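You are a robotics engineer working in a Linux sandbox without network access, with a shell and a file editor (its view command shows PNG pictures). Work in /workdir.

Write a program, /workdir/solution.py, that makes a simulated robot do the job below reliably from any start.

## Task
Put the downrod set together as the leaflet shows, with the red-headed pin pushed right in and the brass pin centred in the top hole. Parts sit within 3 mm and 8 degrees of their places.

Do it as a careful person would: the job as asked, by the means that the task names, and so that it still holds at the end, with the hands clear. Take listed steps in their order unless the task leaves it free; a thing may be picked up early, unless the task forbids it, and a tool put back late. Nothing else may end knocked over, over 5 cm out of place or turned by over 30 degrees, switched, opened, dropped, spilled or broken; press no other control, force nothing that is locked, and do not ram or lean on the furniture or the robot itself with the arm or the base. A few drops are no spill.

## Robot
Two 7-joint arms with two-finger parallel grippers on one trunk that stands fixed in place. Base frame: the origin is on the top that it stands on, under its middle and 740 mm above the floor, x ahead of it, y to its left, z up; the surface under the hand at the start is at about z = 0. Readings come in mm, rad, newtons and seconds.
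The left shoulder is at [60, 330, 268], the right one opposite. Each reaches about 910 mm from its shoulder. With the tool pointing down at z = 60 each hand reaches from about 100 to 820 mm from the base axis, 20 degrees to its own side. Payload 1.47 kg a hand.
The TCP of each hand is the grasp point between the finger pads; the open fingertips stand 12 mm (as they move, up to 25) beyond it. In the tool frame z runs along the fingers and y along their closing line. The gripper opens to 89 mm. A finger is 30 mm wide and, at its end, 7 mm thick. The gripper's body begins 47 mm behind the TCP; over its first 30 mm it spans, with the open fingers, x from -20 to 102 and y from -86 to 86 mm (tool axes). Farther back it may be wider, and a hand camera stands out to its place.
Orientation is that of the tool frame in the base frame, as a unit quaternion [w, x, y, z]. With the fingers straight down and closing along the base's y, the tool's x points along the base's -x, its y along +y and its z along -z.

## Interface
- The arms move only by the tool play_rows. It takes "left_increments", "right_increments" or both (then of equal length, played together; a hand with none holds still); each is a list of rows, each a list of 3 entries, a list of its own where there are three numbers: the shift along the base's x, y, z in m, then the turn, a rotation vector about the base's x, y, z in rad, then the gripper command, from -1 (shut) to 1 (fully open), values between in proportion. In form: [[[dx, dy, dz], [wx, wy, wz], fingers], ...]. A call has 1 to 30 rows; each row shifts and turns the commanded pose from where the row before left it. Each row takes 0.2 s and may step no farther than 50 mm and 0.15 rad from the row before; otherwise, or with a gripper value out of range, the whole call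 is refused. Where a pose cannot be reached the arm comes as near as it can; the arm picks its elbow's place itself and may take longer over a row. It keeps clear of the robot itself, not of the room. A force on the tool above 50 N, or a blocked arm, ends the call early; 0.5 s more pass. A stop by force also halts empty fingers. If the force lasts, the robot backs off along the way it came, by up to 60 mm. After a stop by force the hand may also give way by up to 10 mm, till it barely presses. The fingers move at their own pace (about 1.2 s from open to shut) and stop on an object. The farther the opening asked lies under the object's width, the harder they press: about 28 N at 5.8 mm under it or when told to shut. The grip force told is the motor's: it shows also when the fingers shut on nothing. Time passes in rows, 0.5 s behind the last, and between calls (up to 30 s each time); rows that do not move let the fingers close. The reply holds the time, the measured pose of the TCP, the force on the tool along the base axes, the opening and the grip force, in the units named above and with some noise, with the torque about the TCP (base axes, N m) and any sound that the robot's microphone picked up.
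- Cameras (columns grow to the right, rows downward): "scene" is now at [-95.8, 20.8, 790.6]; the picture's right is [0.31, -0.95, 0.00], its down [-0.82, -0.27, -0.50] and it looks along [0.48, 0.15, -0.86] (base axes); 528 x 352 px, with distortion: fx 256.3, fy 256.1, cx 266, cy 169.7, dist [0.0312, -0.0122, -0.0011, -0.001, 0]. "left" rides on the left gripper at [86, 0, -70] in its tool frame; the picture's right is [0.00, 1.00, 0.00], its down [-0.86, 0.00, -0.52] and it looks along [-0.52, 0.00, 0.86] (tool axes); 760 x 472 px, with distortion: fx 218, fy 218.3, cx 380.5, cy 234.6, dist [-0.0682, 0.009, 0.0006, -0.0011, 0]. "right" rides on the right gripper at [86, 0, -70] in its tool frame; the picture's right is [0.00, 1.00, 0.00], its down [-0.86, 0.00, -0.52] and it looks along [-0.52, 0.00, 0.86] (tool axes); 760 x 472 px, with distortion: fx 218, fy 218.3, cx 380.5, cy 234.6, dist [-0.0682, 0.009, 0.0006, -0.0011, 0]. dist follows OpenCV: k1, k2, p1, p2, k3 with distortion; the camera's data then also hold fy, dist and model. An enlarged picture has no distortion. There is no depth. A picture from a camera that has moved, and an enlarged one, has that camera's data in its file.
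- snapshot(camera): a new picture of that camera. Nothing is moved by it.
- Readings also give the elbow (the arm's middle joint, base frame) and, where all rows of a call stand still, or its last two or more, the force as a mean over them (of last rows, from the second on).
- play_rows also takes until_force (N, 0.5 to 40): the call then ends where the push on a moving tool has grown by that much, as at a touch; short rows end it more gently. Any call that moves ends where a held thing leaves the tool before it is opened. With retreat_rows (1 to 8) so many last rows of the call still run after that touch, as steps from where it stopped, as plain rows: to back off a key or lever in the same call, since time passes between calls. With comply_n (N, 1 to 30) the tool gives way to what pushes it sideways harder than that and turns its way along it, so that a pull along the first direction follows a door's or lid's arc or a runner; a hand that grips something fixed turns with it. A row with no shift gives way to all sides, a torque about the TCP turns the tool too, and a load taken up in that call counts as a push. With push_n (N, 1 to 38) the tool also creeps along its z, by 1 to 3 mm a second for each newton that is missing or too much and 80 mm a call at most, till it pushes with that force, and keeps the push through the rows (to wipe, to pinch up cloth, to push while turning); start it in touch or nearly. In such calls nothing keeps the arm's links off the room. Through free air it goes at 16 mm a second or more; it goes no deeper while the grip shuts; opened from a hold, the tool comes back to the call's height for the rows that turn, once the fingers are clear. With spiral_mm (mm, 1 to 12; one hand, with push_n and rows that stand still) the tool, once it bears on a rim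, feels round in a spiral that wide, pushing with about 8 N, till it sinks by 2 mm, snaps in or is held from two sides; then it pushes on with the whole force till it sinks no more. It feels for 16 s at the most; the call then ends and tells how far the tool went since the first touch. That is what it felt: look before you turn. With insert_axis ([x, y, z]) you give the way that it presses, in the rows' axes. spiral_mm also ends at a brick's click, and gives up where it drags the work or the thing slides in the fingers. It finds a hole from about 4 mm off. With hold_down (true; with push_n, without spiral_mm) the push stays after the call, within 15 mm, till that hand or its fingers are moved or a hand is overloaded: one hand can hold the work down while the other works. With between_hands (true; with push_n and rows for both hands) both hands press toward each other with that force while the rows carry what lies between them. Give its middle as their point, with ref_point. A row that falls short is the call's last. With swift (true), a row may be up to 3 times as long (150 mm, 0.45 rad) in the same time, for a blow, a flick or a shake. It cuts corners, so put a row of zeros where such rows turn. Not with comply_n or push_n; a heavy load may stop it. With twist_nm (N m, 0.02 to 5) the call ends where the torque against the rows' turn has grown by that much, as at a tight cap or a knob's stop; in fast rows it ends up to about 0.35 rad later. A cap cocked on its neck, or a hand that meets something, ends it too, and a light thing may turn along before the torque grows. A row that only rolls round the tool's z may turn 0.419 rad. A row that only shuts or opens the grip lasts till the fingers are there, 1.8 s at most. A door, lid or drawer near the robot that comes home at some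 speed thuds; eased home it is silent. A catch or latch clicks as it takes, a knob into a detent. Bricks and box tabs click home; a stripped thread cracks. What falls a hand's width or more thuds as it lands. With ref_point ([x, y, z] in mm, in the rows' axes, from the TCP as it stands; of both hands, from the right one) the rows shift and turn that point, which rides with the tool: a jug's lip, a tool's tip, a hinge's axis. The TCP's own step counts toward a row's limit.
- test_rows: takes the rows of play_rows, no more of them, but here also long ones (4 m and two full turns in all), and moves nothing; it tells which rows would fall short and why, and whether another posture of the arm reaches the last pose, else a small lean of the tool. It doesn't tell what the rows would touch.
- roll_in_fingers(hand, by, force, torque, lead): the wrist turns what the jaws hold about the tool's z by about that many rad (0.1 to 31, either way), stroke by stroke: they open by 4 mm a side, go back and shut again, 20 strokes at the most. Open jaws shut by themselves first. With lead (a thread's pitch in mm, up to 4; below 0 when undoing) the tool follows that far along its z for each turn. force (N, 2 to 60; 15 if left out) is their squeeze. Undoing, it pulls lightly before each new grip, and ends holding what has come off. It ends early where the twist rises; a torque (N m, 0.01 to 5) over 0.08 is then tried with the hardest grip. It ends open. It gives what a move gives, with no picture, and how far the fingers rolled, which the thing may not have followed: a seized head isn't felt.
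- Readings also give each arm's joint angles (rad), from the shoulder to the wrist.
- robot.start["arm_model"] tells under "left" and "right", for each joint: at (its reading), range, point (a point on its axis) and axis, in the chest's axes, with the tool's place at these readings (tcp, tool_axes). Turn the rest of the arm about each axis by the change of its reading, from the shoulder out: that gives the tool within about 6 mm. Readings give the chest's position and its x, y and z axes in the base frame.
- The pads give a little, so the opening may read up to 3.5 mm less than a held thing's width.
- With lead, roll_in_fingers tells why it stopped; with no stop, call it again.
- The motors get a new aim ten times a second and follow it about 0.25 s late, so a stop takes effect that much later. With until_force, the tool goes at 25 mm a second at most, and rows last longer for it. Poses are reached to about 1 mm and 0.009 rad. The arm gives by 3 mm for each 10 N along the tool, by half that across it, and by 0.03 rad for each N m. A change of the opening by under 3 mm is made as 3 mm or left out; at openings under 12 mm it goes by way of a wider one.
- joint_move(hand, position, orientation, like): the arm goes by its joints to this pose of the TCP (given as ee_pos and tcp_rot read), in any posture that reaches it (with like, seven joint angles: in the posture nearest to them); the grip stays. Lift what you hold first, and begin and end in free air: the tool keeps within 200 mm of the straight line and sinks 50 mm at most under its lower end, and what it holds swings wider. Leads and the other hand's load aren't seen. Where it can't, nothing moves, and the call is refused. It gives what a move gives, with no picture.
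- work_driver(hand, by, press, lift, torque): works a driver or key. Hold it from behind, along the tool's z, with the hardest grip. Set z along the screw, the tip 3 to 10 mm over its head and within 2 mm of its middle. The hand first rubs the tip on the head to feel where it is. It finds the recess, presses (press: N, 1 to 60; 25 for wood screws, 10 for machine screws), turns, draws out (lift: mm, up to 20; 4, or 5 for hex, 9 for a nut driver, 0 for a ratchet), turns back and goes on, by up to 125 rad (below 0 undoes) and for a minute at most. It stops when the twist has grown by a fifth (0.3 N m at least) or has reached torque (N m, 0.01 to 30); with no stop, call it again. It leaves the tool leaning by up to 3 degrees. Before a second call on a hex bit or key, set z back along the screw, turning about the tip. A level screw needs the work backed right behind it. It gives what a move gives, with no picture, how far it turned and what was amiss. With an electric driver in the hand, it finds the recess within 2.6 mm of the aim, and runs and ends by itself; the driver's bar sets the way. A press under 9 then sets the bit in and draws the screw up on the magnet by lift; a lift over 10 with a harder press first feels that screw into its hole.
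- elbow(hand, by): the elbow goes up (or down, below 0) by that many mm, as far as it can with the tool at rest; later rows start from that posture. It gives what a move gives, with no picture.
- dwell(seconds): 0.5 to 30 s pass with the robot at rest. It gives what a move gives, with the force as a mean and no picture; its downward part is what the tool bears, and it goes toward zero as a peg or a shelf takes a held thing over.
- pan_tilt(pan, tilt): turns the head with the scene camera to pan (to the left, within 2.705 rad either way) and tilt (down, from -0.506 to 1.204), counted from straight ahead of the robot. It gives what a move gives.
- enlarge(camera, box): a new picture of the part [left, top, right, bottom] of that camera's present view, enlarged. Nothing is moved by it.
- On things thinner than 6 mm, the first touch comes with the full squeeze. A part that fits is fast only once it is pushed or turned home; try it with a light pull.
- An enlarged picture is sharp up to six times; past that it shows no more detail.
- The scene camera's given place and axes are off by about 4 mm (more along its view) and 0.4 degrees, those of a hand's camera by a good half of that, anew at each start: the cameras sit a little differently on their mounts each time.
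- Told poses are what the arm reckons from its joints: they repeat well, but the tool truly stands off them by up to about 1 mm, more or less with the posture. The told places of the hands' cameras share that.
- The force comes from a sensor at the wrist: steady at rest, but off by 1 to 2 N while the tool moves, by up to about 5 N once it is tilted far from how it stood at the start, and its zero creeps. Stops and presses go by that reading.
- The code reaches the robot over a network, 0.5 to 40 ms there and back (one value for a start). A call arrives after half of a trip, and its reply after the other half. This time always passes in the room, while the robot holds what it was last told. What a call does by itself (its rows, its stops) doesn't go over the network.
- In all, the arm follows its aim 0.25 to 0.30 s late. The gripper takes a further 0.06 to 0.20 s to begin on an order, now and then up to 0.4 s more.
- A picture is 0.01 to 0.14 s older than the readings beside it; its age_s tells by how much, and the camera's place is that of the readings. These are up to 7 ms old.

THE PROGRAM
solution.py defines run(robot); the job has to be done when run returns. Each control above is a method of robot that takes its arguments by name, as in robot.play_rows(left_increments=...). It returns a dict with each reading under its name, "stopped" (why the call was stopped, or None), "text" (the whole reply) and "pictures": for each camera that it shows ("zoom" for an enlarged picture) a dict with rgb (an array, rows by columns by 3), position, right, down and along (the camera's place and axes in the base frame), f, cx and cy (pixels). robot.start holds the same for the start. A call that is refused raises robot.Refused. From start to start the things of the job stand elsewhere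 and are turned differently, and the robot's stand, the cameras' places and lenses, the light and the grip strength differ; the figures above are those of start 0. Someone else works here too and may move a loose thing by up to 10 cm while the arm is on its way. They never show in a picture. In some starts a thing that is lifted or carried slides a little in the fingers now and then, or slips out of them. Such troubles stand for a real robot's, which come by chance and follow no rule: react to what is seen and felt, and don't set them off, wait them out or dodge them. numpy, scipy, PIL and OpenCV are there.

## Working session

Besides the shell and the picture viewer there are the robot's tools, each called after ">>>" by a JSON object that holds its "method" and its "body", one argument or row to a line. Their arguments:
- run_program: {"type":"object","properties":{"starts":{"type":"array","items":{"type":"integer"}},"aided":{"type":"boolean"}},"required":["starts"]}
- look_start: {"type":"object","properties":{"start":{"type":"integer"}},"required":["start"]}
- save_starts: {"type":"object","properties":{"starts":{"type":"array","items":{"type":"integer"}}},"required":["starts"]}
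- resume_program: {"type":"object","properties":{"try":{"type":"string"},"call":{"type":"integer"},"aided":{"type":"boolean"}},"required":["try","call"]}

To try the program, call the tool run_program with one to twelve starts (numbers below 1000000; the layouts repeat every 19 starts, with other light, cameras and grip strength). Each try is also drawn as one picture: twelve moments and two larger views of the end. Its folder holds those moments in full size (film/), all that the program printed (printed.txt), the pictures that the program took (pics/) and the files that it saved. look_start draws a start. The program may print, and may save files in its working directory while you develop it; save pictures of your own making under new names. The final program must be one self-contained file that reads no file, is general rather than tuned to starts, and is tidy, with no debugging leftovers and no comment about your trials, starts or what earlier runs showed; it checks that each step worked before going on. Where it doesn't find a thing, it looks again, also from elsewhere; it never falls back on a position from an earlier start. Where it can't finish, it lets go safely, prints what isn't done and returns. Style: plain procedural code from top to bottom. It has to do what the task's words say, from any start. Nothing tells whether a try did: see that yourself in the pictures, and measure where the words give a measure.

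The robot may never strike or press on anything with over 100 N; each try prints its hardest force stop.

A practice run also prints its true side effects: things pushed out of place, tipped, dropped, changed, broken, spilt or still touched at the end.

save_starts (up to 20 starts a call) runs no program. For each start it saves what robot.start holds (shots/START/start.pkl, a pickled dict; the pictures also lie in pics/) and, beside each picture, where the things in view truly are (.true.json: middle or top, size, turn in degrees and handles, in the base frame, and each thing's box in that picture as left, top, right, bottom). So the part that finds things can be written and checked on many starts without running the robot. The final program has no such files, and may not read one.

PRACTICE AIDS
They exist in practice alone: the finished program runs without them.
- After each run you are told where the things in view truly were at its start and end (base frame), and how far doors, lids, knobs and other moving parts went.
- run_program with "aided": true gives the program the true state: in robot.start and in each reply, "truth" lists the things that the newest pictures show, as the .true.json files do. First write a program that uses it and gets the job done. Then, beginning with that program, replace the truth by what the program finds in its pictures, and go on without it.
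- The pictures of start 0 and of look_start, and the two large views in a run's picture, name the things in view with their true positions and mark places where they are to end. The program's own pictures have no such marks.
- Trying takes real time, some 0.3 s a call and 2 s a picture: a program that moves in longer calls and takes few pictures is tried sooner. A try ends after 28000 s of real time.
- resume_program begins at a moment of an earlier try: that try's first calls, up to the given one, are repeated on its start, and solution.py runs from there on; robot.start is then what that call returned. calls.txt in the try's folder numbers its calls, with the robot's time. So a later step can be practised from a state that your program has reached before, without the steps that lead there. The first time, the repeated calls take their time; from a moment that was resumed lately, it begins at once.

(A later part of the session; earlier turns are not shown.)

```bash
cd /workdir && awk '/== STEP brass/{f=1} f' runs/025_start19/log.txt | grep -v -E "step \[|elbow" | cut -c1-170 | head -60; awk '/== STEP brass/{f=1} f' runs/025_start19/log.txt | grep -E "SETBACK|take |rake" | cut -c1-170
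```

```text
 525.8 == STEP brass
 531.0 l approach<pick 14 [276.1 116.4 171.2] yaw -131 lean 0 F [-0.1, 0.0, -0.4] w 17.7 q [ 0.6 -0.5  0.2  2.7  0.1  1.  -1.6]  
 531.0   scan # 82 {'brass': [304.0, 56.0]} (array([289.81,  26.55]), 0)
 531.0   fit brass measure<pick # [83] 0.70 at [289.44  40.23   3.  ] d [-0.02  0.29  0.  ] rot [0.   0.   0.62] yaw 0.0
 531.0   fit rest measure<pick # [83] 0.46 at [289.43  26.43   0.  ] d [-0.38 -0.12  0.  ] rot [0.   0.   0.02] yaw 0.2
 534.0 l approach<pick 4 [322.   76.9  71.3] yaw -131 lean 0 F [-0.2, 0.2, -0.5] w 12.4 q [ 0.6 -0.1  0.2  2.6  0.   0.6 -1.5]  
 534.0   fit brass measure<pick # [83] 0.70 at [289.44  40.23   3.  ] d [0. 0. 0.] rot [ 0.  0. -0.] yaw 0.0
 534.0   fit brass measure<pick # [83, 84] 0.72 at [289.06  40.01   2.55] d [ 0.45  0.14 -0.42] rot [-0.41 -2.7   0.  ] yaw 48.8
 534.0   fit rest measure<pick # [83, 84] 0.35 at [289.22  25.98   0.  ] d [-0.21 -0.44  0.  ] rot [ 0.    0.   -1.16] yaw -1.0
 537.1 l approach<pick 4 [275.5 115.4 172.2] yaw -131 lean 3 F [0.0, 0.2, -0.8] w 12.4 q [ 0.6 -0.5  0.2  2.7  0.1  1.  -1.5]  
 537.1   scan # 85 {} (array([290.06,  26.29]), 0)
 537.1   fit brass measure<pick # [86] 0.73 at [289.67  39.84   2.86] d [ 0.6  -0.16  0.  ] rot [-0.    0.    0.39] yaw 49.2
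 537.1   fit rest measure<pick # [86] 0.48 at [289.65  26.1    0.  ] d [-0.4  -0.19  0.  ] rot [0. 0. 0.] yaw 0.2
 540.0 l approach<pick 4 [320.3  75.7  72. ] yaw -131 lean 3 F [-0.1, 0.2, -0.6] w 12.4 q [ 0.5 -0.1  0.3  2.6 -0.1  0.6 -1.4]  
 540.0   fit brass measure<pick # [86] 0.73 at [289.67  39.87   2.86] d [0.   0.03 0.  ] rot [-0.   -0.   -0.03] yaw 49.1
 540.0   fit brass measure<pick # [86, 87] 0.71 at [288.92  39.72   3.71] d [-0.87  0.47 -0.56] rot [0.47 0.28 0.  ] yaw 49.2
 540.0   fit rest measure<pick # [86, 87] 0.42 at [289.49  25.76   0.  ] d [-0.17 -0.34  0.  ] rot [ 0.    0.   -0.55] yaw -0.3
 548.3 l approach<pick 29 [329.2  -5.7 170.2] yaw 49 lean 2 F [-0.1, 0.4, -0.7] w 17.7 q [ 0.4 -0.1  0.5  2.3 -0.   0.9  1.8]  
 549.1   scan # 88 {} (array([290.78,  26.41]), 0)
 549.1   fit brass measure<pick # [89] 0.65 at [288.54  39.76   3.71] d [-0.37  0.03  0.  ] rot [ 0.   -0.    0.44] yaw 49.6
 549.1   fit rest measure<pick # [89] 0.52 at [290.65  26.19   0.  ] d [-0.13 -0.22  0.  ] rot [0. 0. 0.] yaw 0.3
 552.0 l approach<pick 4 [283.4  33.8  71.1] yaw 49 lean 2 F [-0.4, 0.1, -0.4] w 17.7 q [ 0.4 -0.   0.5  2.6 -0.   0.6  1.8]  
 552.8   fit brass measure<pick # [89] 0.65 at [288.5   39.73   3.71] d [-0.04 -0.03  0.  ] rot [ 0.   -0.    0.02] yaw 49.6
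 552.8   fit brass measure<pick # [89, 90] 0.69 at [288.44  39.76   6.87] d [-3.16  0.06  0.12] rot [0.56 2.62 0.  ] yaw -137.5
 552.8   fit rest measure<pick # [89, 90] 0.49 at [289.95  26.2    0.  ] d [-0.7   0.01  0.  ] rot [ 0.  0. -0.] yaw 0.3
 561.4 l approach<pick 29 [275.8 116.4 175.4] yaw -131 lean 0 F [-0.3, 0.2, -0.7] w 17.7 q [ 0.9 -0.5 -0.1  2.7 -0.   1.  -1.5]  
 561.4   scan # 91 {} (array([290.  ,  26.39]), 0)
 561.4   fit brass measure<pick # [92] 0.73 at [288.39  40.19   6.87] d [-0.05  0.43  0.  ] rot [ 0.   -0.   -0.33] yaw -137.8
 561.4   fit rest measure<pick # [92] 0.48 at [289.67  26.34   0.  ] d [-0.33 -0.05  0.  ] rot [0.   0.   0.04] yaw 0.2
 564.4 l approach<pick 4 [321.1  77.7  74.1] yaw -131 lean 0 F [0.1, 0.2, -1.1] w 17.7 q [ 0.9 -0.1 -0.1  2.6 -0.   0.6 -1.5]  
 564.4   fit brass measure<pick # [92] 0.73 at [288.44  40.18   6.87] d [ 0.04 -0.02  0.  ] rot [0.   0.   0.12] yaw -137.7
 564.4   fit brass measure<pick # [92, 93] 0.74 at [289.06  39.75   2.64] d [ 4.23 -0.75  0.11] rot [-0.5  -3.23  0.  ] yaw 49.3
 564.4   fit rest measure<pick # [92, 93] 0.36 at [289.36  25.77   0.  ] d [-0.3  -0.56  0.  ] rot [ 0.   0.  -1.2] yaw -1.0
 568.1 l approach<pick 8 [269.  108.6 175.5] yaw -131 lean 23 F [-0.1, 0.1, -1.2] w 12.4 q [ 0.9 -0.4  0.1  2.6 -0.4  1.1 -1. ]  
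 568.1   scan # 94 {} (array([290.63,  25.83]), 0)
 568.1   fit brass measure<pick # [95] 0.73 at [290.98  39.76   2.85] d [1.91 0.01 0.  ] rot [-0.    0.    0.66] yaw 49.9
 568.1   fit rest measure<pick # [95] 0.48 at [290.66  25.82   0.  ] d [ 0.04 -0.01  0.  ] rot [ 0.    0.   -0.04] yaw 0.3
 571.0 l approach<pick 4 [315.5  69.7  75.5] yaw -131 lean 23 F [-0.1, -0.2, -1.0] w 12.4 q [ 0.8  0.   0.1  2.5 -0.6  0.8 -0.9]  
 571.0   fit brass measure<pick # [95] 0.73 at [290.98  39.76   2.85] d [ 0. -0.  0.] rot [ 0. -0.  0.] yaw 49.9
 571.0   fit brass measure<pick # [95, 96] 0.69 at [289.85  39.7    4.55] d [-1.74  0.83 -0.68] rot [0.71 1.48 0.  ] yaw 50.4
 571.0   fit rest measure<pick # [95, 96] 0.33 at [290.82  25.72   0.  ] d [ 0.16 -0.1   0.  ] rot [ 0.    0.   -0.19] yaw 0.1
 574.2 l approach<pick 8 [275.6 115.3 174.6] yaw -131 lean 1 F [-0.1, 0.0, -0.7] w 17.7 q [ 0.9 -0.5 -0.1  2.7 -0.1  1.  -1.4]  
 574.2   scan # 97 {} (array([290.14,  26.18]), 0)
 574.2   fit brass measure<pick # [98] 0.73 at [289.4   39.94   4.55] d [-0.44  0.24  0.  ] rot [ 0.   -0.    0.03] yaw 50.5
 574.2   fit rest measure<pick # [98] 0.51 at [290.   26.2   0. ] d [-0.14  0.02  0.  ] rot [0.   0.   0.15] yaw 0.3
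 576.9 l approach<pick 4 [321.3  76.5  74.4] yaw -131 lean 2 F [0.2, 0.4, -0.6] w 17.7 q [ 0.9 -0.1 -0.1  2.6 -0.1  0.6 -1.5]  
 576.9   fit brass measure<pick # [98] 0.73 at [289.4   39.94   4.55] d [0. 0. 0.] rot [-0. -0. -0.] yaw 50.5
 576.9   fit brass measure<pick # [98, 99] 0.65 at [288.02  39.19   5.46] d [-0.95  0.55 -1.44] rot [ 0.47  0.25 -0.  ] yaw 50.8
 576.9   fit rest measure<pick # [98, 99] 0.35 at [289.92  25.85   0.  ] d [-0.08 -0.35  0.  ] rot [ 0.    0.   -0.68] yaw -0.3
 579.5 l approach<pick 4 [275.  115.  174.5] yaw -131 lean 1 F [0.0, 0.4, -0.8] w 17.7 q [ 0.9 -0.5 -0.1  2.7 -0.1  1.  -1.4]  
 579.5   scan # 100 {} (array([290.22,  26.34]), 0)
 579.5   fit brass measure<pick # [101] 0.73 at [289.05  40.19   5.46] d [1.02 1.   0.  ] rot [-0.    0.    0.46] yaw 51.3
 579.5   fit rest measure<pick # [101] 0.50 at [289.9   26.42   0.  ] d [-0.32  0.09  0.  ] rot [0.   0.   0.07] yaw 0.3
 582.2 l approach<pick 4 [320.3  76.5  74.3] yaw -131 lean 1 F [0.0, 0.4, -0.9] w 17.7 q [ 0.9 -0.1 -0.1  2.6 -0.1  0.6 -1.5]  
 582.2   fit brass measure<pick # [101] 0.73 at [289.04  40.19   5.46] d [-0.01  0.    0.  ] rot [-0.   -0.   -0.02] yaw 51.2
 582.2   fit brass measure<pick # [101, 102] 0.72 at [289.46  39.95   2.33] d [ 3.13 -0.48  0.03] rot [ 0.01 -1.69  0.  ] yaw 50.0
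 582.2   fit rest measure<pick # [101, 102] 0.35 at [289.8   25.94   0.  ] d [-0.1  -0.48  0.  ] rot [ 0.    0.   -1.23] yaw -0.9
 585.9 l approach<pick 8 [269.5 108.8 175.1] yaw -131 lean 23 F [0.0, 0.0, -1.0] w 12.4 q [ 0.9 -0.4  0.1  2.6 -0.4  1.1 -1. ]  
 585.9   scan # 103 {} (array([290.79,  25.83]), 0)
 585.9   fit brass measure<pick # [104] 0.73 at [291.1   39.74   2.85] d [ 1.64 -0.21  0.  ] rot [ 0.   -0.    0.63] yaw 50.6
 588.8 !! SETBACK could not get to the brass pin
 657.9 !! SETBACK there is no room to take the brass pin
 669.7 !! SETBACK there is no room to take the brass pin
 744.8 l rake<pick 11 [327.6  31.2  97.8] yaw 3 lean 23 F [-0.5, 0.4, 0.0] w 0.0 q [ 0.7  0.2 -0.   2.2  0.3  1.1  0.6]  
 748.5 l feel<rake 14 [299.5  29.2  33.3] yaw 3 lean 23 F [-0.5, 0.6, 0.3] w 0.0 q [0.8 0.3 0.  2.3 0.4 0.9 0.5]  
 752.5 l feel<rake 15 [296.5  73.2  33.8] yaw 3 lean 23 F [-0.5, 0.1, 0.8] w 0.0 q [ 0.7  0.2 -0.   2.4  0.4  0.9  0.5]  
 754.4 !! SETBACK could not get to the brass pin
 767.2   take brass {'cost': 2.2, 'room': 13.3, 'direct': 1.0}
 769.1 l move<take 1 [317.   94.1  70.9] yaw -139 lean 0 F [-0.2, 0.4, -0.5] w 17.9 q [ 0.8 -0.1 -0.1  2.7  0.   0.6 -1.7]  
 771.9 l feel<take 9 [316.5  94.3  26.2] yaw -138 lean 0 F [-0.2, 0.5, -0.2] w 17.9 q [ 0.8  0.1 -0.1  2.7  0.   0.4 -1.7]  
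 773.1 l feel<take 6 [316.5  93.9  25.4] yaw -138 lean 0 F [-0.1, 0.5, 0.3] w 17.9 q [ 0.8  0.1 -0.1  2.7  0.   0.4 -1.7] stopped in row 3 (left hand): the force on the t
 775.0 l grip<take 2 [316.5  93.9  25.4] yaw -138 lean 0 F [-0.1, 0.3, 0.2] w 6.0 q [ 0.8  0.1 -0.1  2.7  0.   0.4 -1.7]  
```

```bash
cd /workdir && wc -l src/*.py && cat src/a_head.py src/d_robot.py
```

```text
   94 src/a_head.py
  141 src/b_parts.py
  384 src/c_vision.py
  417 src/d_robot.py
  470 src/e_handling.py
  458 src/f_steps.py
 1964 total
"""Puts the downrod set together: coupling, rod, red-headed pin, cover, ring, cup, ball, brass pin.

Lengths are in mm and angles in rad. A pose is a pair (origin, axes) in the base frame. Every part
is a solid of revolution about its z; it is measured by fitting its outline to a hand's picture.
"""
import functools
import itertools

import cv2
import numpy as np
from scipy.optimize import least_squares
from scipy.spatial.transform import Rotation

UP = np.array([0.0, 0.0, 1.0])
LEVEL = np.eye(3)


class Setback(Exception):
    """A step did not work out; the text says what was seen or felt."""


# ---------------------------------------------------------------- geometry

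def turn(vector):
    return Rotation.from_rotvec(vector).as_matrix()


def turn_between(old, new):
    return Rotation.from_matrix(new @ old.T).as_rotvec()


def unit(v):
    return v / np.maximum(np.linalg.norm(v, axis=-1, keepdims=True), 1e-9)


def wrap(angle):
    return (angle + np.pi) % (2 * np.pi) - np.pi


def heading(angle):
    return np.stack([np.cos(angle), np.sin(angle), 0.0 * angle], -1)


def bearing(v):
    return np.arctan2(v[1], v[0])


def flat(point):
    return np.array([point[0], point[1], 0.0])


def apart(a, b):
    return np.hypot(a[0] - b[0], a[1] - b[1])


def align(old, new):
    """The smallest turn that takes one direction to the other."""
    axis = np.cross(old, new)
    return turn(unit(axis) * np.arctan2(np.linalg.norm(axis), old @ new))


def axes_along(direction):
    """Axes with z along the direction and y level."""
    z = unit(direction)
    y = unit(np.cross(UP, z))
    return np.column_stack([np.cross(y, z), y, z])


def compose(outer, inner):
    return outer[0] + outer[1] @ inner[0], outer[1] @ inner[1]


def relative(frame, pose):
    return frame[1].T @ (pose[0] - frame[0]), frame[1].T @ pose[1]


def shifted(pose, by):
    return pose[0] + by, pose[1]


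def unlike(a, b):
    """How far two poses are from each other, a turn counting as it moves a point 60 mm out."""
    return np.linalg.norm(a[0] - b[0]) + 60 * np.linalg.norm(turn_between(a[1], b[1]))


def circle(radius, z, count):
    return radius * heading(np.arange(count) * 2 * np.pi / count) + z * UP


def block(*spans, gap):
    """A grid of points that fills the box with these (low, high) spans."""
    lines = [np.linspace(a, b, int(np.ceil(abs(b - a) / gap)) + 1) for a, b in spans]
    return np.stack(np.meshgrid(*lines, indexing="ij"), -1).reshape(-1, len(spans))


# ---------------------------------------------------------------- the robot and what it knows

SIDE = dict(left=1, right=-1)
SHOULDER = dict(left=np.array([60.0, 330.0, 0.0]), right=np.array([60.0, -330.0, 0.0]))
CAMERA_AT = np.array([85.7, 0.0, -70.4])
CAMERA_AXES = turn([0, -0.5434, 0]) @ turn(UP * np.pi / 2)
STEP = 30.0

now = {}          # the newest readings
aim = {}          # hand -> the pose it was last told
jaws = {}         # hand -> the opening it was last told
cameras = {}      # hand -> its camera's lens and the corrections to its place
held = {}         # hand -> (name, pose in the tool frame) of what it holds
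holds = {}        # hand -> the width of its grip, and whether its load can be fitted directly from it
way_out = {}      # hand -> the pose to back off to when its work at close quarters is over
parked = set()    # the hands that are out of the way
baulked = set()   # the hands that could not bring the pin now at hand to its hole
botched = []      # the grasps that have failed since the last one that held
parts = {}        # name -> pose of each part that has been found and is not held
measured = set()  # the parts whose pose comes from a close look
lost = {}         # name -> where a part was last, which may now lie any way round
fitted = []       # the parts that are in their place
world = {}        # where the leaflet, the rod's holder and the pin rest are


def fingertip(gap):
    """How far the fingertips stand beyond the TCP at this opening."""
    return np.interp(gap, [20, 45, 67, 89], [25.3, 23.3, 19.3, 12.0])


def tool_axes(yaw, pitch=0.0, roll=0.0):
    """Fingers down, the camera on the side given by yaw; pitch lowers the camera's side."""
    return turn(UP * yaw) @ turn([0, pitch, 0]) @ turn([roll, 0, 0]) @ np.diag([1.0, -1.0, -1.0])


def yaw_of(axes):
    return bearing(np.cross(UP, axes[:, 1]) + axes[:, 0])


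def pose_of(hand):
    w, x, y, z = now[hand + "_tcp_rot"]
    return np.array(now[hand + "_ee_pos"], float), Rotation.from_quat([x, y, z, w]).as_matrix()


def gap_of(hand):
    """The opening that the fingers have or are on their way to."""
    return holds[hand]["width"] if hand in held else jaws[hand]


def other(hand):
    return "left" if hand == "right" else "right"


def forget(name):
    """Notes that a part is not where it was thought to be."""
    lost[name] = middle_of(name, parts.pop(name))
    measured.discard(name)
    if name in fitted:
        fitted.remove(name)


# ---------------------------------------------------------------- keeping clear

def crust(*spans, gap):
    """Points on the faces of a box."""
    points = block(*spans, gap=gap)
    return points[((points == points.min(0)) | (points == points.max(0))).any(1)]


@functools.cache
def hand_points(gap):
    """Points on the hand, its camera and its wrist, in the tool frame."""
    tip, half = fingertip(gap), gap / 2
    finger = np.vstack([crust((-15, 15), (half, half + 7), (tip - 11, tip), gap=5),
                        crust((-15, 15), (half, half + 13), (tip - 30, tip - 11), gap=9),
                        crust((-15, 15), (half, half + 24), (tip - 50, tip - 30), gap=12),
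                        crust((-15, 15), (half, 52 + 0.38 * gap), (-90, tip - 52), gap=14)])
    points = [finger, finger * [1, -1, 1],
              crust((-24, 24), (-54, 54), (-80, -47), gap=12), crust((-33, 33), (-54, 54), (-150, -95), gap=16),
              crust((-58, -30), (-17, 17), (-118, -80), gap=14), crust((72, 110), (-22, 22), (-97, -65), gap=12),
              crust((37, 80), (-18, 18), (-122, -92), gap=15)]
    return np.vstack(points + [circle(50, z, 12) for z in (-160, -200, -240, -280)])


def laden_points(hand):
    """Points on the hand as it is now and on its load."""
    return np.vstack([hand_points(gap_of(hand))] + ([skin_of(*held[hand])] if hand in held else []))


def obstacles_but(*without):
    """What stands on the table, as upright rounded boxes: x, y, yaw, half length and width, rounding, top."""
    rows = [(0, 0, 0, 0, 0, 42, 800)]
    for x, y, _ in SHOULDER.values():
        rows += [(x, y, 0, 0, 0, 66, 16), (x, y, 0, 0, 0, 52, 330)]
    for name, pose in parts.items():
        if name not in without:
            rows += boxes_of(name, pose)
    if "holder" in world:
        rows += [(*world["holder"][:2], 0, 0, 0, 20, 30), (*world["holder"][:2], 0, 0, 0, 42, 5)]
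    if "rest" in world:
        origin, axes = world["rest"]
        rows += [(*(origin + axes @ [x, y, 0])[:2], bearing(axes[:, 0]), length, width, 0, top)
                 for x, y, length, width, top in REST_BLOCKS]
    return np.array(rows, float)


def boxes_of(name, pose):
    axis = pose[1][:, 2]
    if abs(axis[2]) < 0.98:
        frame = turn(UP * bearing(axis))
        points = skin_of(name, pose) @ frame
        low, high = points.min(0), points.max(0)
        return [(*(frame @ (low + high) / 2)[:2], bearing(axis), *(high - low)[:2] / 2, 0, high[2])]
    radius, z = SHAPES[name]["profile"].T
    middle, z = middle_of(name, pose), pose[0][2] + axis[2] * z
    shoulder = z[radius > 0.8 * radius.max()].max()
    neck = radius[z >= min(shoulder + 1, z.max())].max()
    return [(*middle[:2], 0, 0, 0, radius.max(), shoulder), (*middle[:2], 0, 0, 0, neck, z.max())]


def box_gaps(points, obstacles):
    x, y, yaw, length, width, rounding, top = obstacles.T
    dx, dy = points[:, :1] - x, points[:, 1:2] - y
    u = np.abs(dx * np.cos(yaw) + dy * np.sin(yaw)) - length
    v = np.abs(dy * np.cos(yaw) - dx * np.sin(yaw)) - width
    out = np.hypot(np.maximum(u, 0), np.maximum(v, 0)) + np.minimum(np.maximum(u, v), 0) - rounding
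    over = points[:, 2:] - top
    return np.hypot(np.maximum(out, 0), np.maximum(over, 0)) + np.minimum(np.maximum(out, over), 0)


def leaflet_gap(points):
    """How far the points are from the leaflet and from the wall that stands close behind it."""
    deep, along, high = ((points - world["leaflet"][0]) @ world["leaflet"][1]).T
    board = np.maximum.reduce([high * np.cos(LEAFLET_SLOPE) - deep * np.sin(LEAFLET_SLOPE), -deep,
                               np.abs(along) - LEAFLET_WIDTH / 2, high - LEAFLET_FACE * np.sin(LEAFLET_SLOPE)])
    return np.minimum(board - 12, 0.75 * LEAFLET_DEPTH - deep)


def clearance(poses, points, obstacles):
    """The least room, up to 30 mm, that these points of the tool frame have in any of the poses."""
    least = 30.0
    for origin, axes in poses:
        placed = origin + points @ axes.T
        low, high = placed.min(0), placed.max(0)
        aside = np.maximum(low[:2] - obstacles[:, :2], obstacles[:, :2] - high[:2]).max(1)
        near = obstacles[(aside < obstacles[:, 3:6].sum(1) + 30) & (obstacles[:, 6] > low[2] - 30)]
        least = min(least, leaflet_gap(placed).min(), box_gaps(placed, near).min(initial=30),
                    low[2] if low[2] < -0.5 else 30)
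    return least


def room_for(hand, poses, *without):
    """The clearance of the hand as it is now, with its load, from all but the named parts."""
    return clearance(poses, laden_points(hand), obstacles_but(*without))


def strain(hand, pose):
    """A cost for how awkward a pose is for the arm; infinite where it is hopeless."""
    wrist = pose[0] - 247 * pose[1][:, 2]
    stretch = apart(wrist, SHOULDER[hand])
    twist = abs(wrap(yaw_of(pose[1]) - bearing(pose[0] - SHOULDER[hand])))
    if twist > 2.6 or not 165 < stretch < 730:
        return np.inf
    return 0.25 * max(240 - stretch, 0) + 0.03 * max(stretch - 450, 0) + 0.8 * twist + 8 * max(twist - 2, 0)


# ---------------------------------------------------------------- moving

def straight(start, goal, step=STEP):
    spin = turn_between(start[1], goal[1])
    count = int(np.ceil(max(np.linalg.norm(goal[0] - start[0]) / step, np.linalg.norm(spin) / 0.13, 1e-3)))
    return [(start[0] + s * (goal[0] - start[0]), turn(s * spin) @ start[1]) for s in np.arange(1, count + 1) / count]


def swing(hand, start, goal):
    """A path round the shoulder that never turns the camera towards it, where the wrist's range ends."""
    ends, leans = [], []
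    for origin, axes in (start, goal):
        azimuth = bearing(origin - SHOULDER[hand])
        ends.append([apart(origin, SHOULDER[hand]), azimuth, origin[2], azimuth + wrap(yaw_of(axes) - azimuth)])
        leans.append(turn(-UP * yaw_of(axes)) @ axes)
    change, spin = np.subtract(ends[1], ends[0]), turn_between(*leans)
    length = np.linalg.norm(change[:3] * [1, max(ends[0][0], ends[1][0]), 1])
    count = int(np.ceil(max(length / STEP, np.hypot(change[3], np.linalg.norm(spin)) / 0.13, 1e-3)))
    path = []
    for s in np.arange(1, count + 1) / count:
        radius, azimuth, z, yaw = ends[0] + s * change
        path.append((SHOULDER[hand] + radius * heading(azimuth) + z * UP, turn(UP * yaw) @ turn(s * spin) @ leans[0]))
    return path


def ascent(hand, end, height, slanted):
    """A path from an end of a route up to the height, and away from the robot's shoulders and trunk.

    Near the other arm there is no room high up, so a slanted one draws away while it rises."""
    origin, axes = end
    away = sum(unit(flat(origin - centre)) * max(distance - apart(origin, centre), 0)
               for centre, distance in ((SHOULDER[hand], 210), (SHOULDER[other(hand)], 240), (np.zeros(3), 200)))
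    crowded = slanted and apart(origin, SHOULDER[other(hand)]) < 240
    corner = flat(origin) + UP * max(90 if crowded else height, origin[2]), axes
    return [end] + straight(end, corner) + straight(corner, (flat(origin) + away + UP * max(height, origin[2]), axes))


def route(hand, goal):
    """The lowest clear way up, across and down to the goal, or None."""
    start = aim[hand]
    points, obstacles = laden_points(hand), obstacles_but()
    at_ends = min(18, clearance([start, goal], points, obstacles) - 0.5)
    if np.linalg.norm(goal[0] - start[0]) < 120 and np.linalg.norm(turn_between(start[1], goal[1])) < 0.3:
        if clearance(straight(start, goal, 10), points, obstacles) >= max(at_ends, 1):
            return straight(start, goal)
    lowest = 62 - min((points @ axes[2]).min() for axes in (start[1], goal[1]))
    heights = np.arange(max(lowest, min(start[0][2], goal[0][2])), 420, 25)
    margins = (28, 14, at_ends) if hand in held else (14, at_ends)
    for across, slanted, height in itertools.product(margins, (True, False), heights):
        up, down = [ascent(hand, end, height, slanted) for end in (start, goal)]
        over = swing(hand, up[-1], down[-1])
        between = [((a[0] + b[0]) / 2, a[1]) for a, b in zip(over, over[1:])]
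        if (clearance(over + between, points, obstacles) >= across
                and clearance(up + down, points, obstacles) >= min(at_ends, max(at_ends - 4, 1))):
            return up[1:] + over + down[-2::-1]
    return None


def rows_for(hand, path):
    command = float(np.clip(jaws[hand] / 44.5 - 1, -1, 1))
    return [[((b[0] - a[0]) / 1000).tolist(), turn_between(a[1], b[1]).tolist(), command]
            for a, b in zip([aim[hand]] + path, path)]


def reachable(robot, hand, path):
    picked = [path[k] for k in np.unique(np.linspace(len(path) - 1, 0, min(len(path), 30)).round().astype(int))]
    try:
        reply = robot.test_rows(**{hand + "_increments": rows_for(hand, picked)})
    except robot.Refused:
        return False
    return not reply.get(hand + " hand would fall short")


def play(robot, hand, path, **options):
    """Follows the path and comes to rest. False if a touch that was asked for ended it."""
    parked.discard(hand)
    rows = rows_for(hand, path + path[-1:] * 2)
    for first in range(0, len(rows), 30):
        now.update(robot.play_rows(**{hand + "_increments": rows[first:first + 30]}, **options))
        stop = now["stopped"] or ""
        if hand in held and ("left the tool" in stop or now[hand + "_grip_width"] < gap_of(hand) - 3):
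            aim[hand], jaws[hand] = pose_of(hand), gap_of(hand) + 12
            name, seat = held.pop(hand)
            lost[name] = middle_of(name, compose(aim[hand], seat))
            raise Setback(f"the {TITLES[name]} slipped out of the fingers")
        if stop:
            aim[hand] = pose_of(hand)
            if "as was asked" in stop:
                return False
            raise Setback(stop)
    origin, axes = pose_of(hand)
    off, askew = origin - path[-1][0], turn_between(path[-1][1], axes)
    if np.linalg.norm(off) > 4 or np.linalg.norm(askew) > 0.04:
        aim[hand] = origin, axes
        if np.linalg.norm(now[hand + "_force"]) > 8:
            way_out.setdefault(hand, shifted(aim[hand], 20 * UP))
        raise Setback(f"the {hand} arm fell short of its pose")
    aim[hand] = path[-1][0] + 0.3 * off, turn(0.3 * askew) @ path[-1][1]
    return True


def move(robot, hand, goal, step=STEP):
    play(robot, hand, straight(aim[hand], goal, step))


def feel(robot, hand, goal, force=5.0, step=5.0):
    """Moves gently to the goal. False if something was touched on the way."""
    return play(robot, hand, straight(aim[hand], goal, step), until_force=force)


def grip(robot, hand, gap):
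    jaws[hand] = gap
    play(robot, hand, [aim[hand]] * 2)
    return now[hand + "_grip_width"]


def back_off(robot, hand):
    move(robot, hand, way_out.pop(hand), step=15)


def travel(robot, hand, path):
    """Follows a long path and raises the elbow again, which drifts down on the way."""
    play(robot, hand, path)
    if abs(np.sin(now[hand + "_joint angles"][2])) > 0.35:
        now.update(robot.elbow(hand=hand, by=300))


def go(robot, hand, goal, then=()):
    """Travels to the goal if the way is clear and the poses after it can be reached as well."""
    if strain(hand, goal) == np.inf or room_for(hand, [goal]) < 2:
        return False
    park(robot, other(hand))
    path = route(hand, goal)
    if not path or not reachable(robot, hand, path + list(then)):
        return False
    travel(robot, hand, path)
    return True


def unwind(robot, hand):
    """Brings an empty arm whose shoulder has turned over back to its plain posture."""
    if np.cos(now[hand + "_joint angles"][2]) > 0 or hand in held:
        return
    for azimuth in SIDE[hand] * np.array([-0.85, -0.3, 0.4]):
        goal = SHOULDER[hand] + 440 * heading(azimuth) + 380 * UP, tool_axes(azimuth)
        path = room_for(hand, [goal]) >= 30 and route(hand, goal)
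        if path and reachable(robot, hand, path):
            travel(robot, hand, path)
            q = now[hand + "_joint angles"]
            like = [float(-SIDE[hand] * azimuth), float(q[1] * np.cos(q[2])), 0.0, q[3], 0.0, q[5], q[6]]
            now.update(robot.joint_move(hand=hand, position=now[hand + "_ee_pos"], orientation=now[hand + "_tcp_rot"],
                                        like=like))
            aim[hand] = pose_of(hand)
            return


def park(robot, hand):
    """Takes the hand as far to its own side as the wall allows."""
    if hand in parked:
        return
    if hand not in held:
        jaws[hand] = 20.0
    unwind(robot, hand)
    for azimuth, radius in ((35, 380), (55, 300), (35, 280), (15, 250), (0, 220), (-15, 215), (-30, 215), (-45, 215)):
        azimuth = SIDE[hand] * np.radians(azimuth)
        goal = SHOULDER[hand] + radius * heading(azimuth) + 340 * UP, tool_axes(azimuth + SIDE[hand] * 2.0)
        path = room_for(hand, [goal]) > 5 and route(hand, goal)
        if path:
            travel(robot, hand, path)
            break
    parked.add(hand)


# ---------------------------------------------------------------- looking

def plain_view(picture):
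    axes = np.column_stack([picture[key] for key in ("right", "down", "along")])
    return dict(rgb=picture["rgb"], f=picture["f"], cx=picture["cx"], cy=picture["cy"],
                dist=picture.get("dist", (0, 0)), eye=np.array(picture["position"], float),
                axes=Rotation.from_matrix(axes).as_matrix())


def mounted(view, mount):
    """The view with its camera placed on the tool by the mount's corrections."""
    view["eye"], view["axes"] = compose(view["tool"], (CAMERA_AT + mount[:3], turn(mount[3:]) @ CAMERA_AXES))
    return view


def hand_view(hand, picture):
    view, camera = plain_view(picture), cameras[hand]
    axes = turn(camera["tilt"]) @ view["axes"] @ CAMERA_AXES.T
    view.update(tool=(view["eye"] + camera["shift"] - axes @ CAMERA_AT, axes), gap=now[hand + "_grip_width"],
                screens={name: parts[name] for name in fitted})
    if hand in held:
        view["screens"][held[hand][0]] = compose(view["tool"], held[hand][1])
    return mounted(view, camera["mount"])


def zoom(robot, hand, point, radius):
    """An enlarged picture of what lies within radius of the point."""
    lens = mounted(dict(cameras[hand]["lens"], tool=pose_of(hand)), cameras[hand]["mount"])
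    size = np.array(lens["rgb"].shape[1::-1], float)
    middle = project(lens, point)
    extent = np.abs(project(lens, point + circle(radius, 0, 8) @ lens["axes"].T) - middle).max(0)
    half = size * np.clip((extent / size).max(), 1 / 12, 0.499)
    middle = np.clip(middle, half, size - half)
    return robot.enlarge(camera=hand, box=[*(middle - half).tolist(), *(middle + half).tolist()])["pictures"]["zoom"]


def look(robot, hand, point, radius):
    return hand_view(hand, zoom(robot, hand, point, radius))


def calibrate(robot, hand):
    """Finds how the hand's camera sits on the tool, from views of the coupling on all sides that it can reach."""
    spot, camera = parts["coupling"][0], cameras[hand]
    pictures, tools = [], []
    for side, height in ((1, 260), (1, 80), (0, 150), (-1, 80), (-1, 260)):
        options = [(flat(spot) + UP * (height + more), tool_axes(bearing(spot - SHOULDER[hand]) + side * twist))
                   for twist in (1.5, 1.1, 0.7) for more in (0, 40, 90)]
        if any(go(robot, hand, pose) for pose in options[:9 if side else 3]):
            pictures.append(zoom(robot, hand, spot + 18 * UP, 52))
            tools.append(pose_of(hand))
    if len(pictures) < 4:
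        return False
    camera["tilt"] += np.mean([turn_between(hand_view(hand, p)["tool"][1], t[1]) for p, t in zip(pictures, tools)], 0)
    camera["shift"] += np.mean([t[0] - hand_view(hand, p)["tool"][0] for p, t in zip(pictures, tools)], 0)
    views = [hand_view(hand, picture) for picture in pictures]
    spread = np.array([3, 3, 3, 0.008, 0.008, 0.008, 8, 8, 0.5, 0.1])
    start = np.array([0, 0, 0, 0, 0, 0, spot[0], spot[1], 0, bearing(parts["coupling"][1][:, 0])])
    x = np.concatenate([camera["mount"], start[6:]])

    def coupling(x):
        return x[6:9], turn(UP * x[9])

    def errors(x):
        return np.hstack([0.2 * misfit(pairs, mounted(view, x[:6]), coupling(x)) for pairs, view in zip(found, views)]
                         + [(x - start) / spread])

    for reach in (14, 4, 1, 0):
        found = [match("coupling", mounted(view, x[:6]), coupling(x), reach) for view in views]
        x = least_squares(errors, x, loss="soft_l1", x_scale=spread, max_nfev=20).x
    scores = [match("coupling", mounted(view, x[:6]), coupling(x), 0)["score"] for view in views]
    if min(scores) < 0.3:
        forget("coupling")
        raise Setback("the coupling was not where it was expected")
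    camera.update(mount=x[:6], known=True)
    parts["coupling"] = quartered(views, coupling(x))
    return True
```

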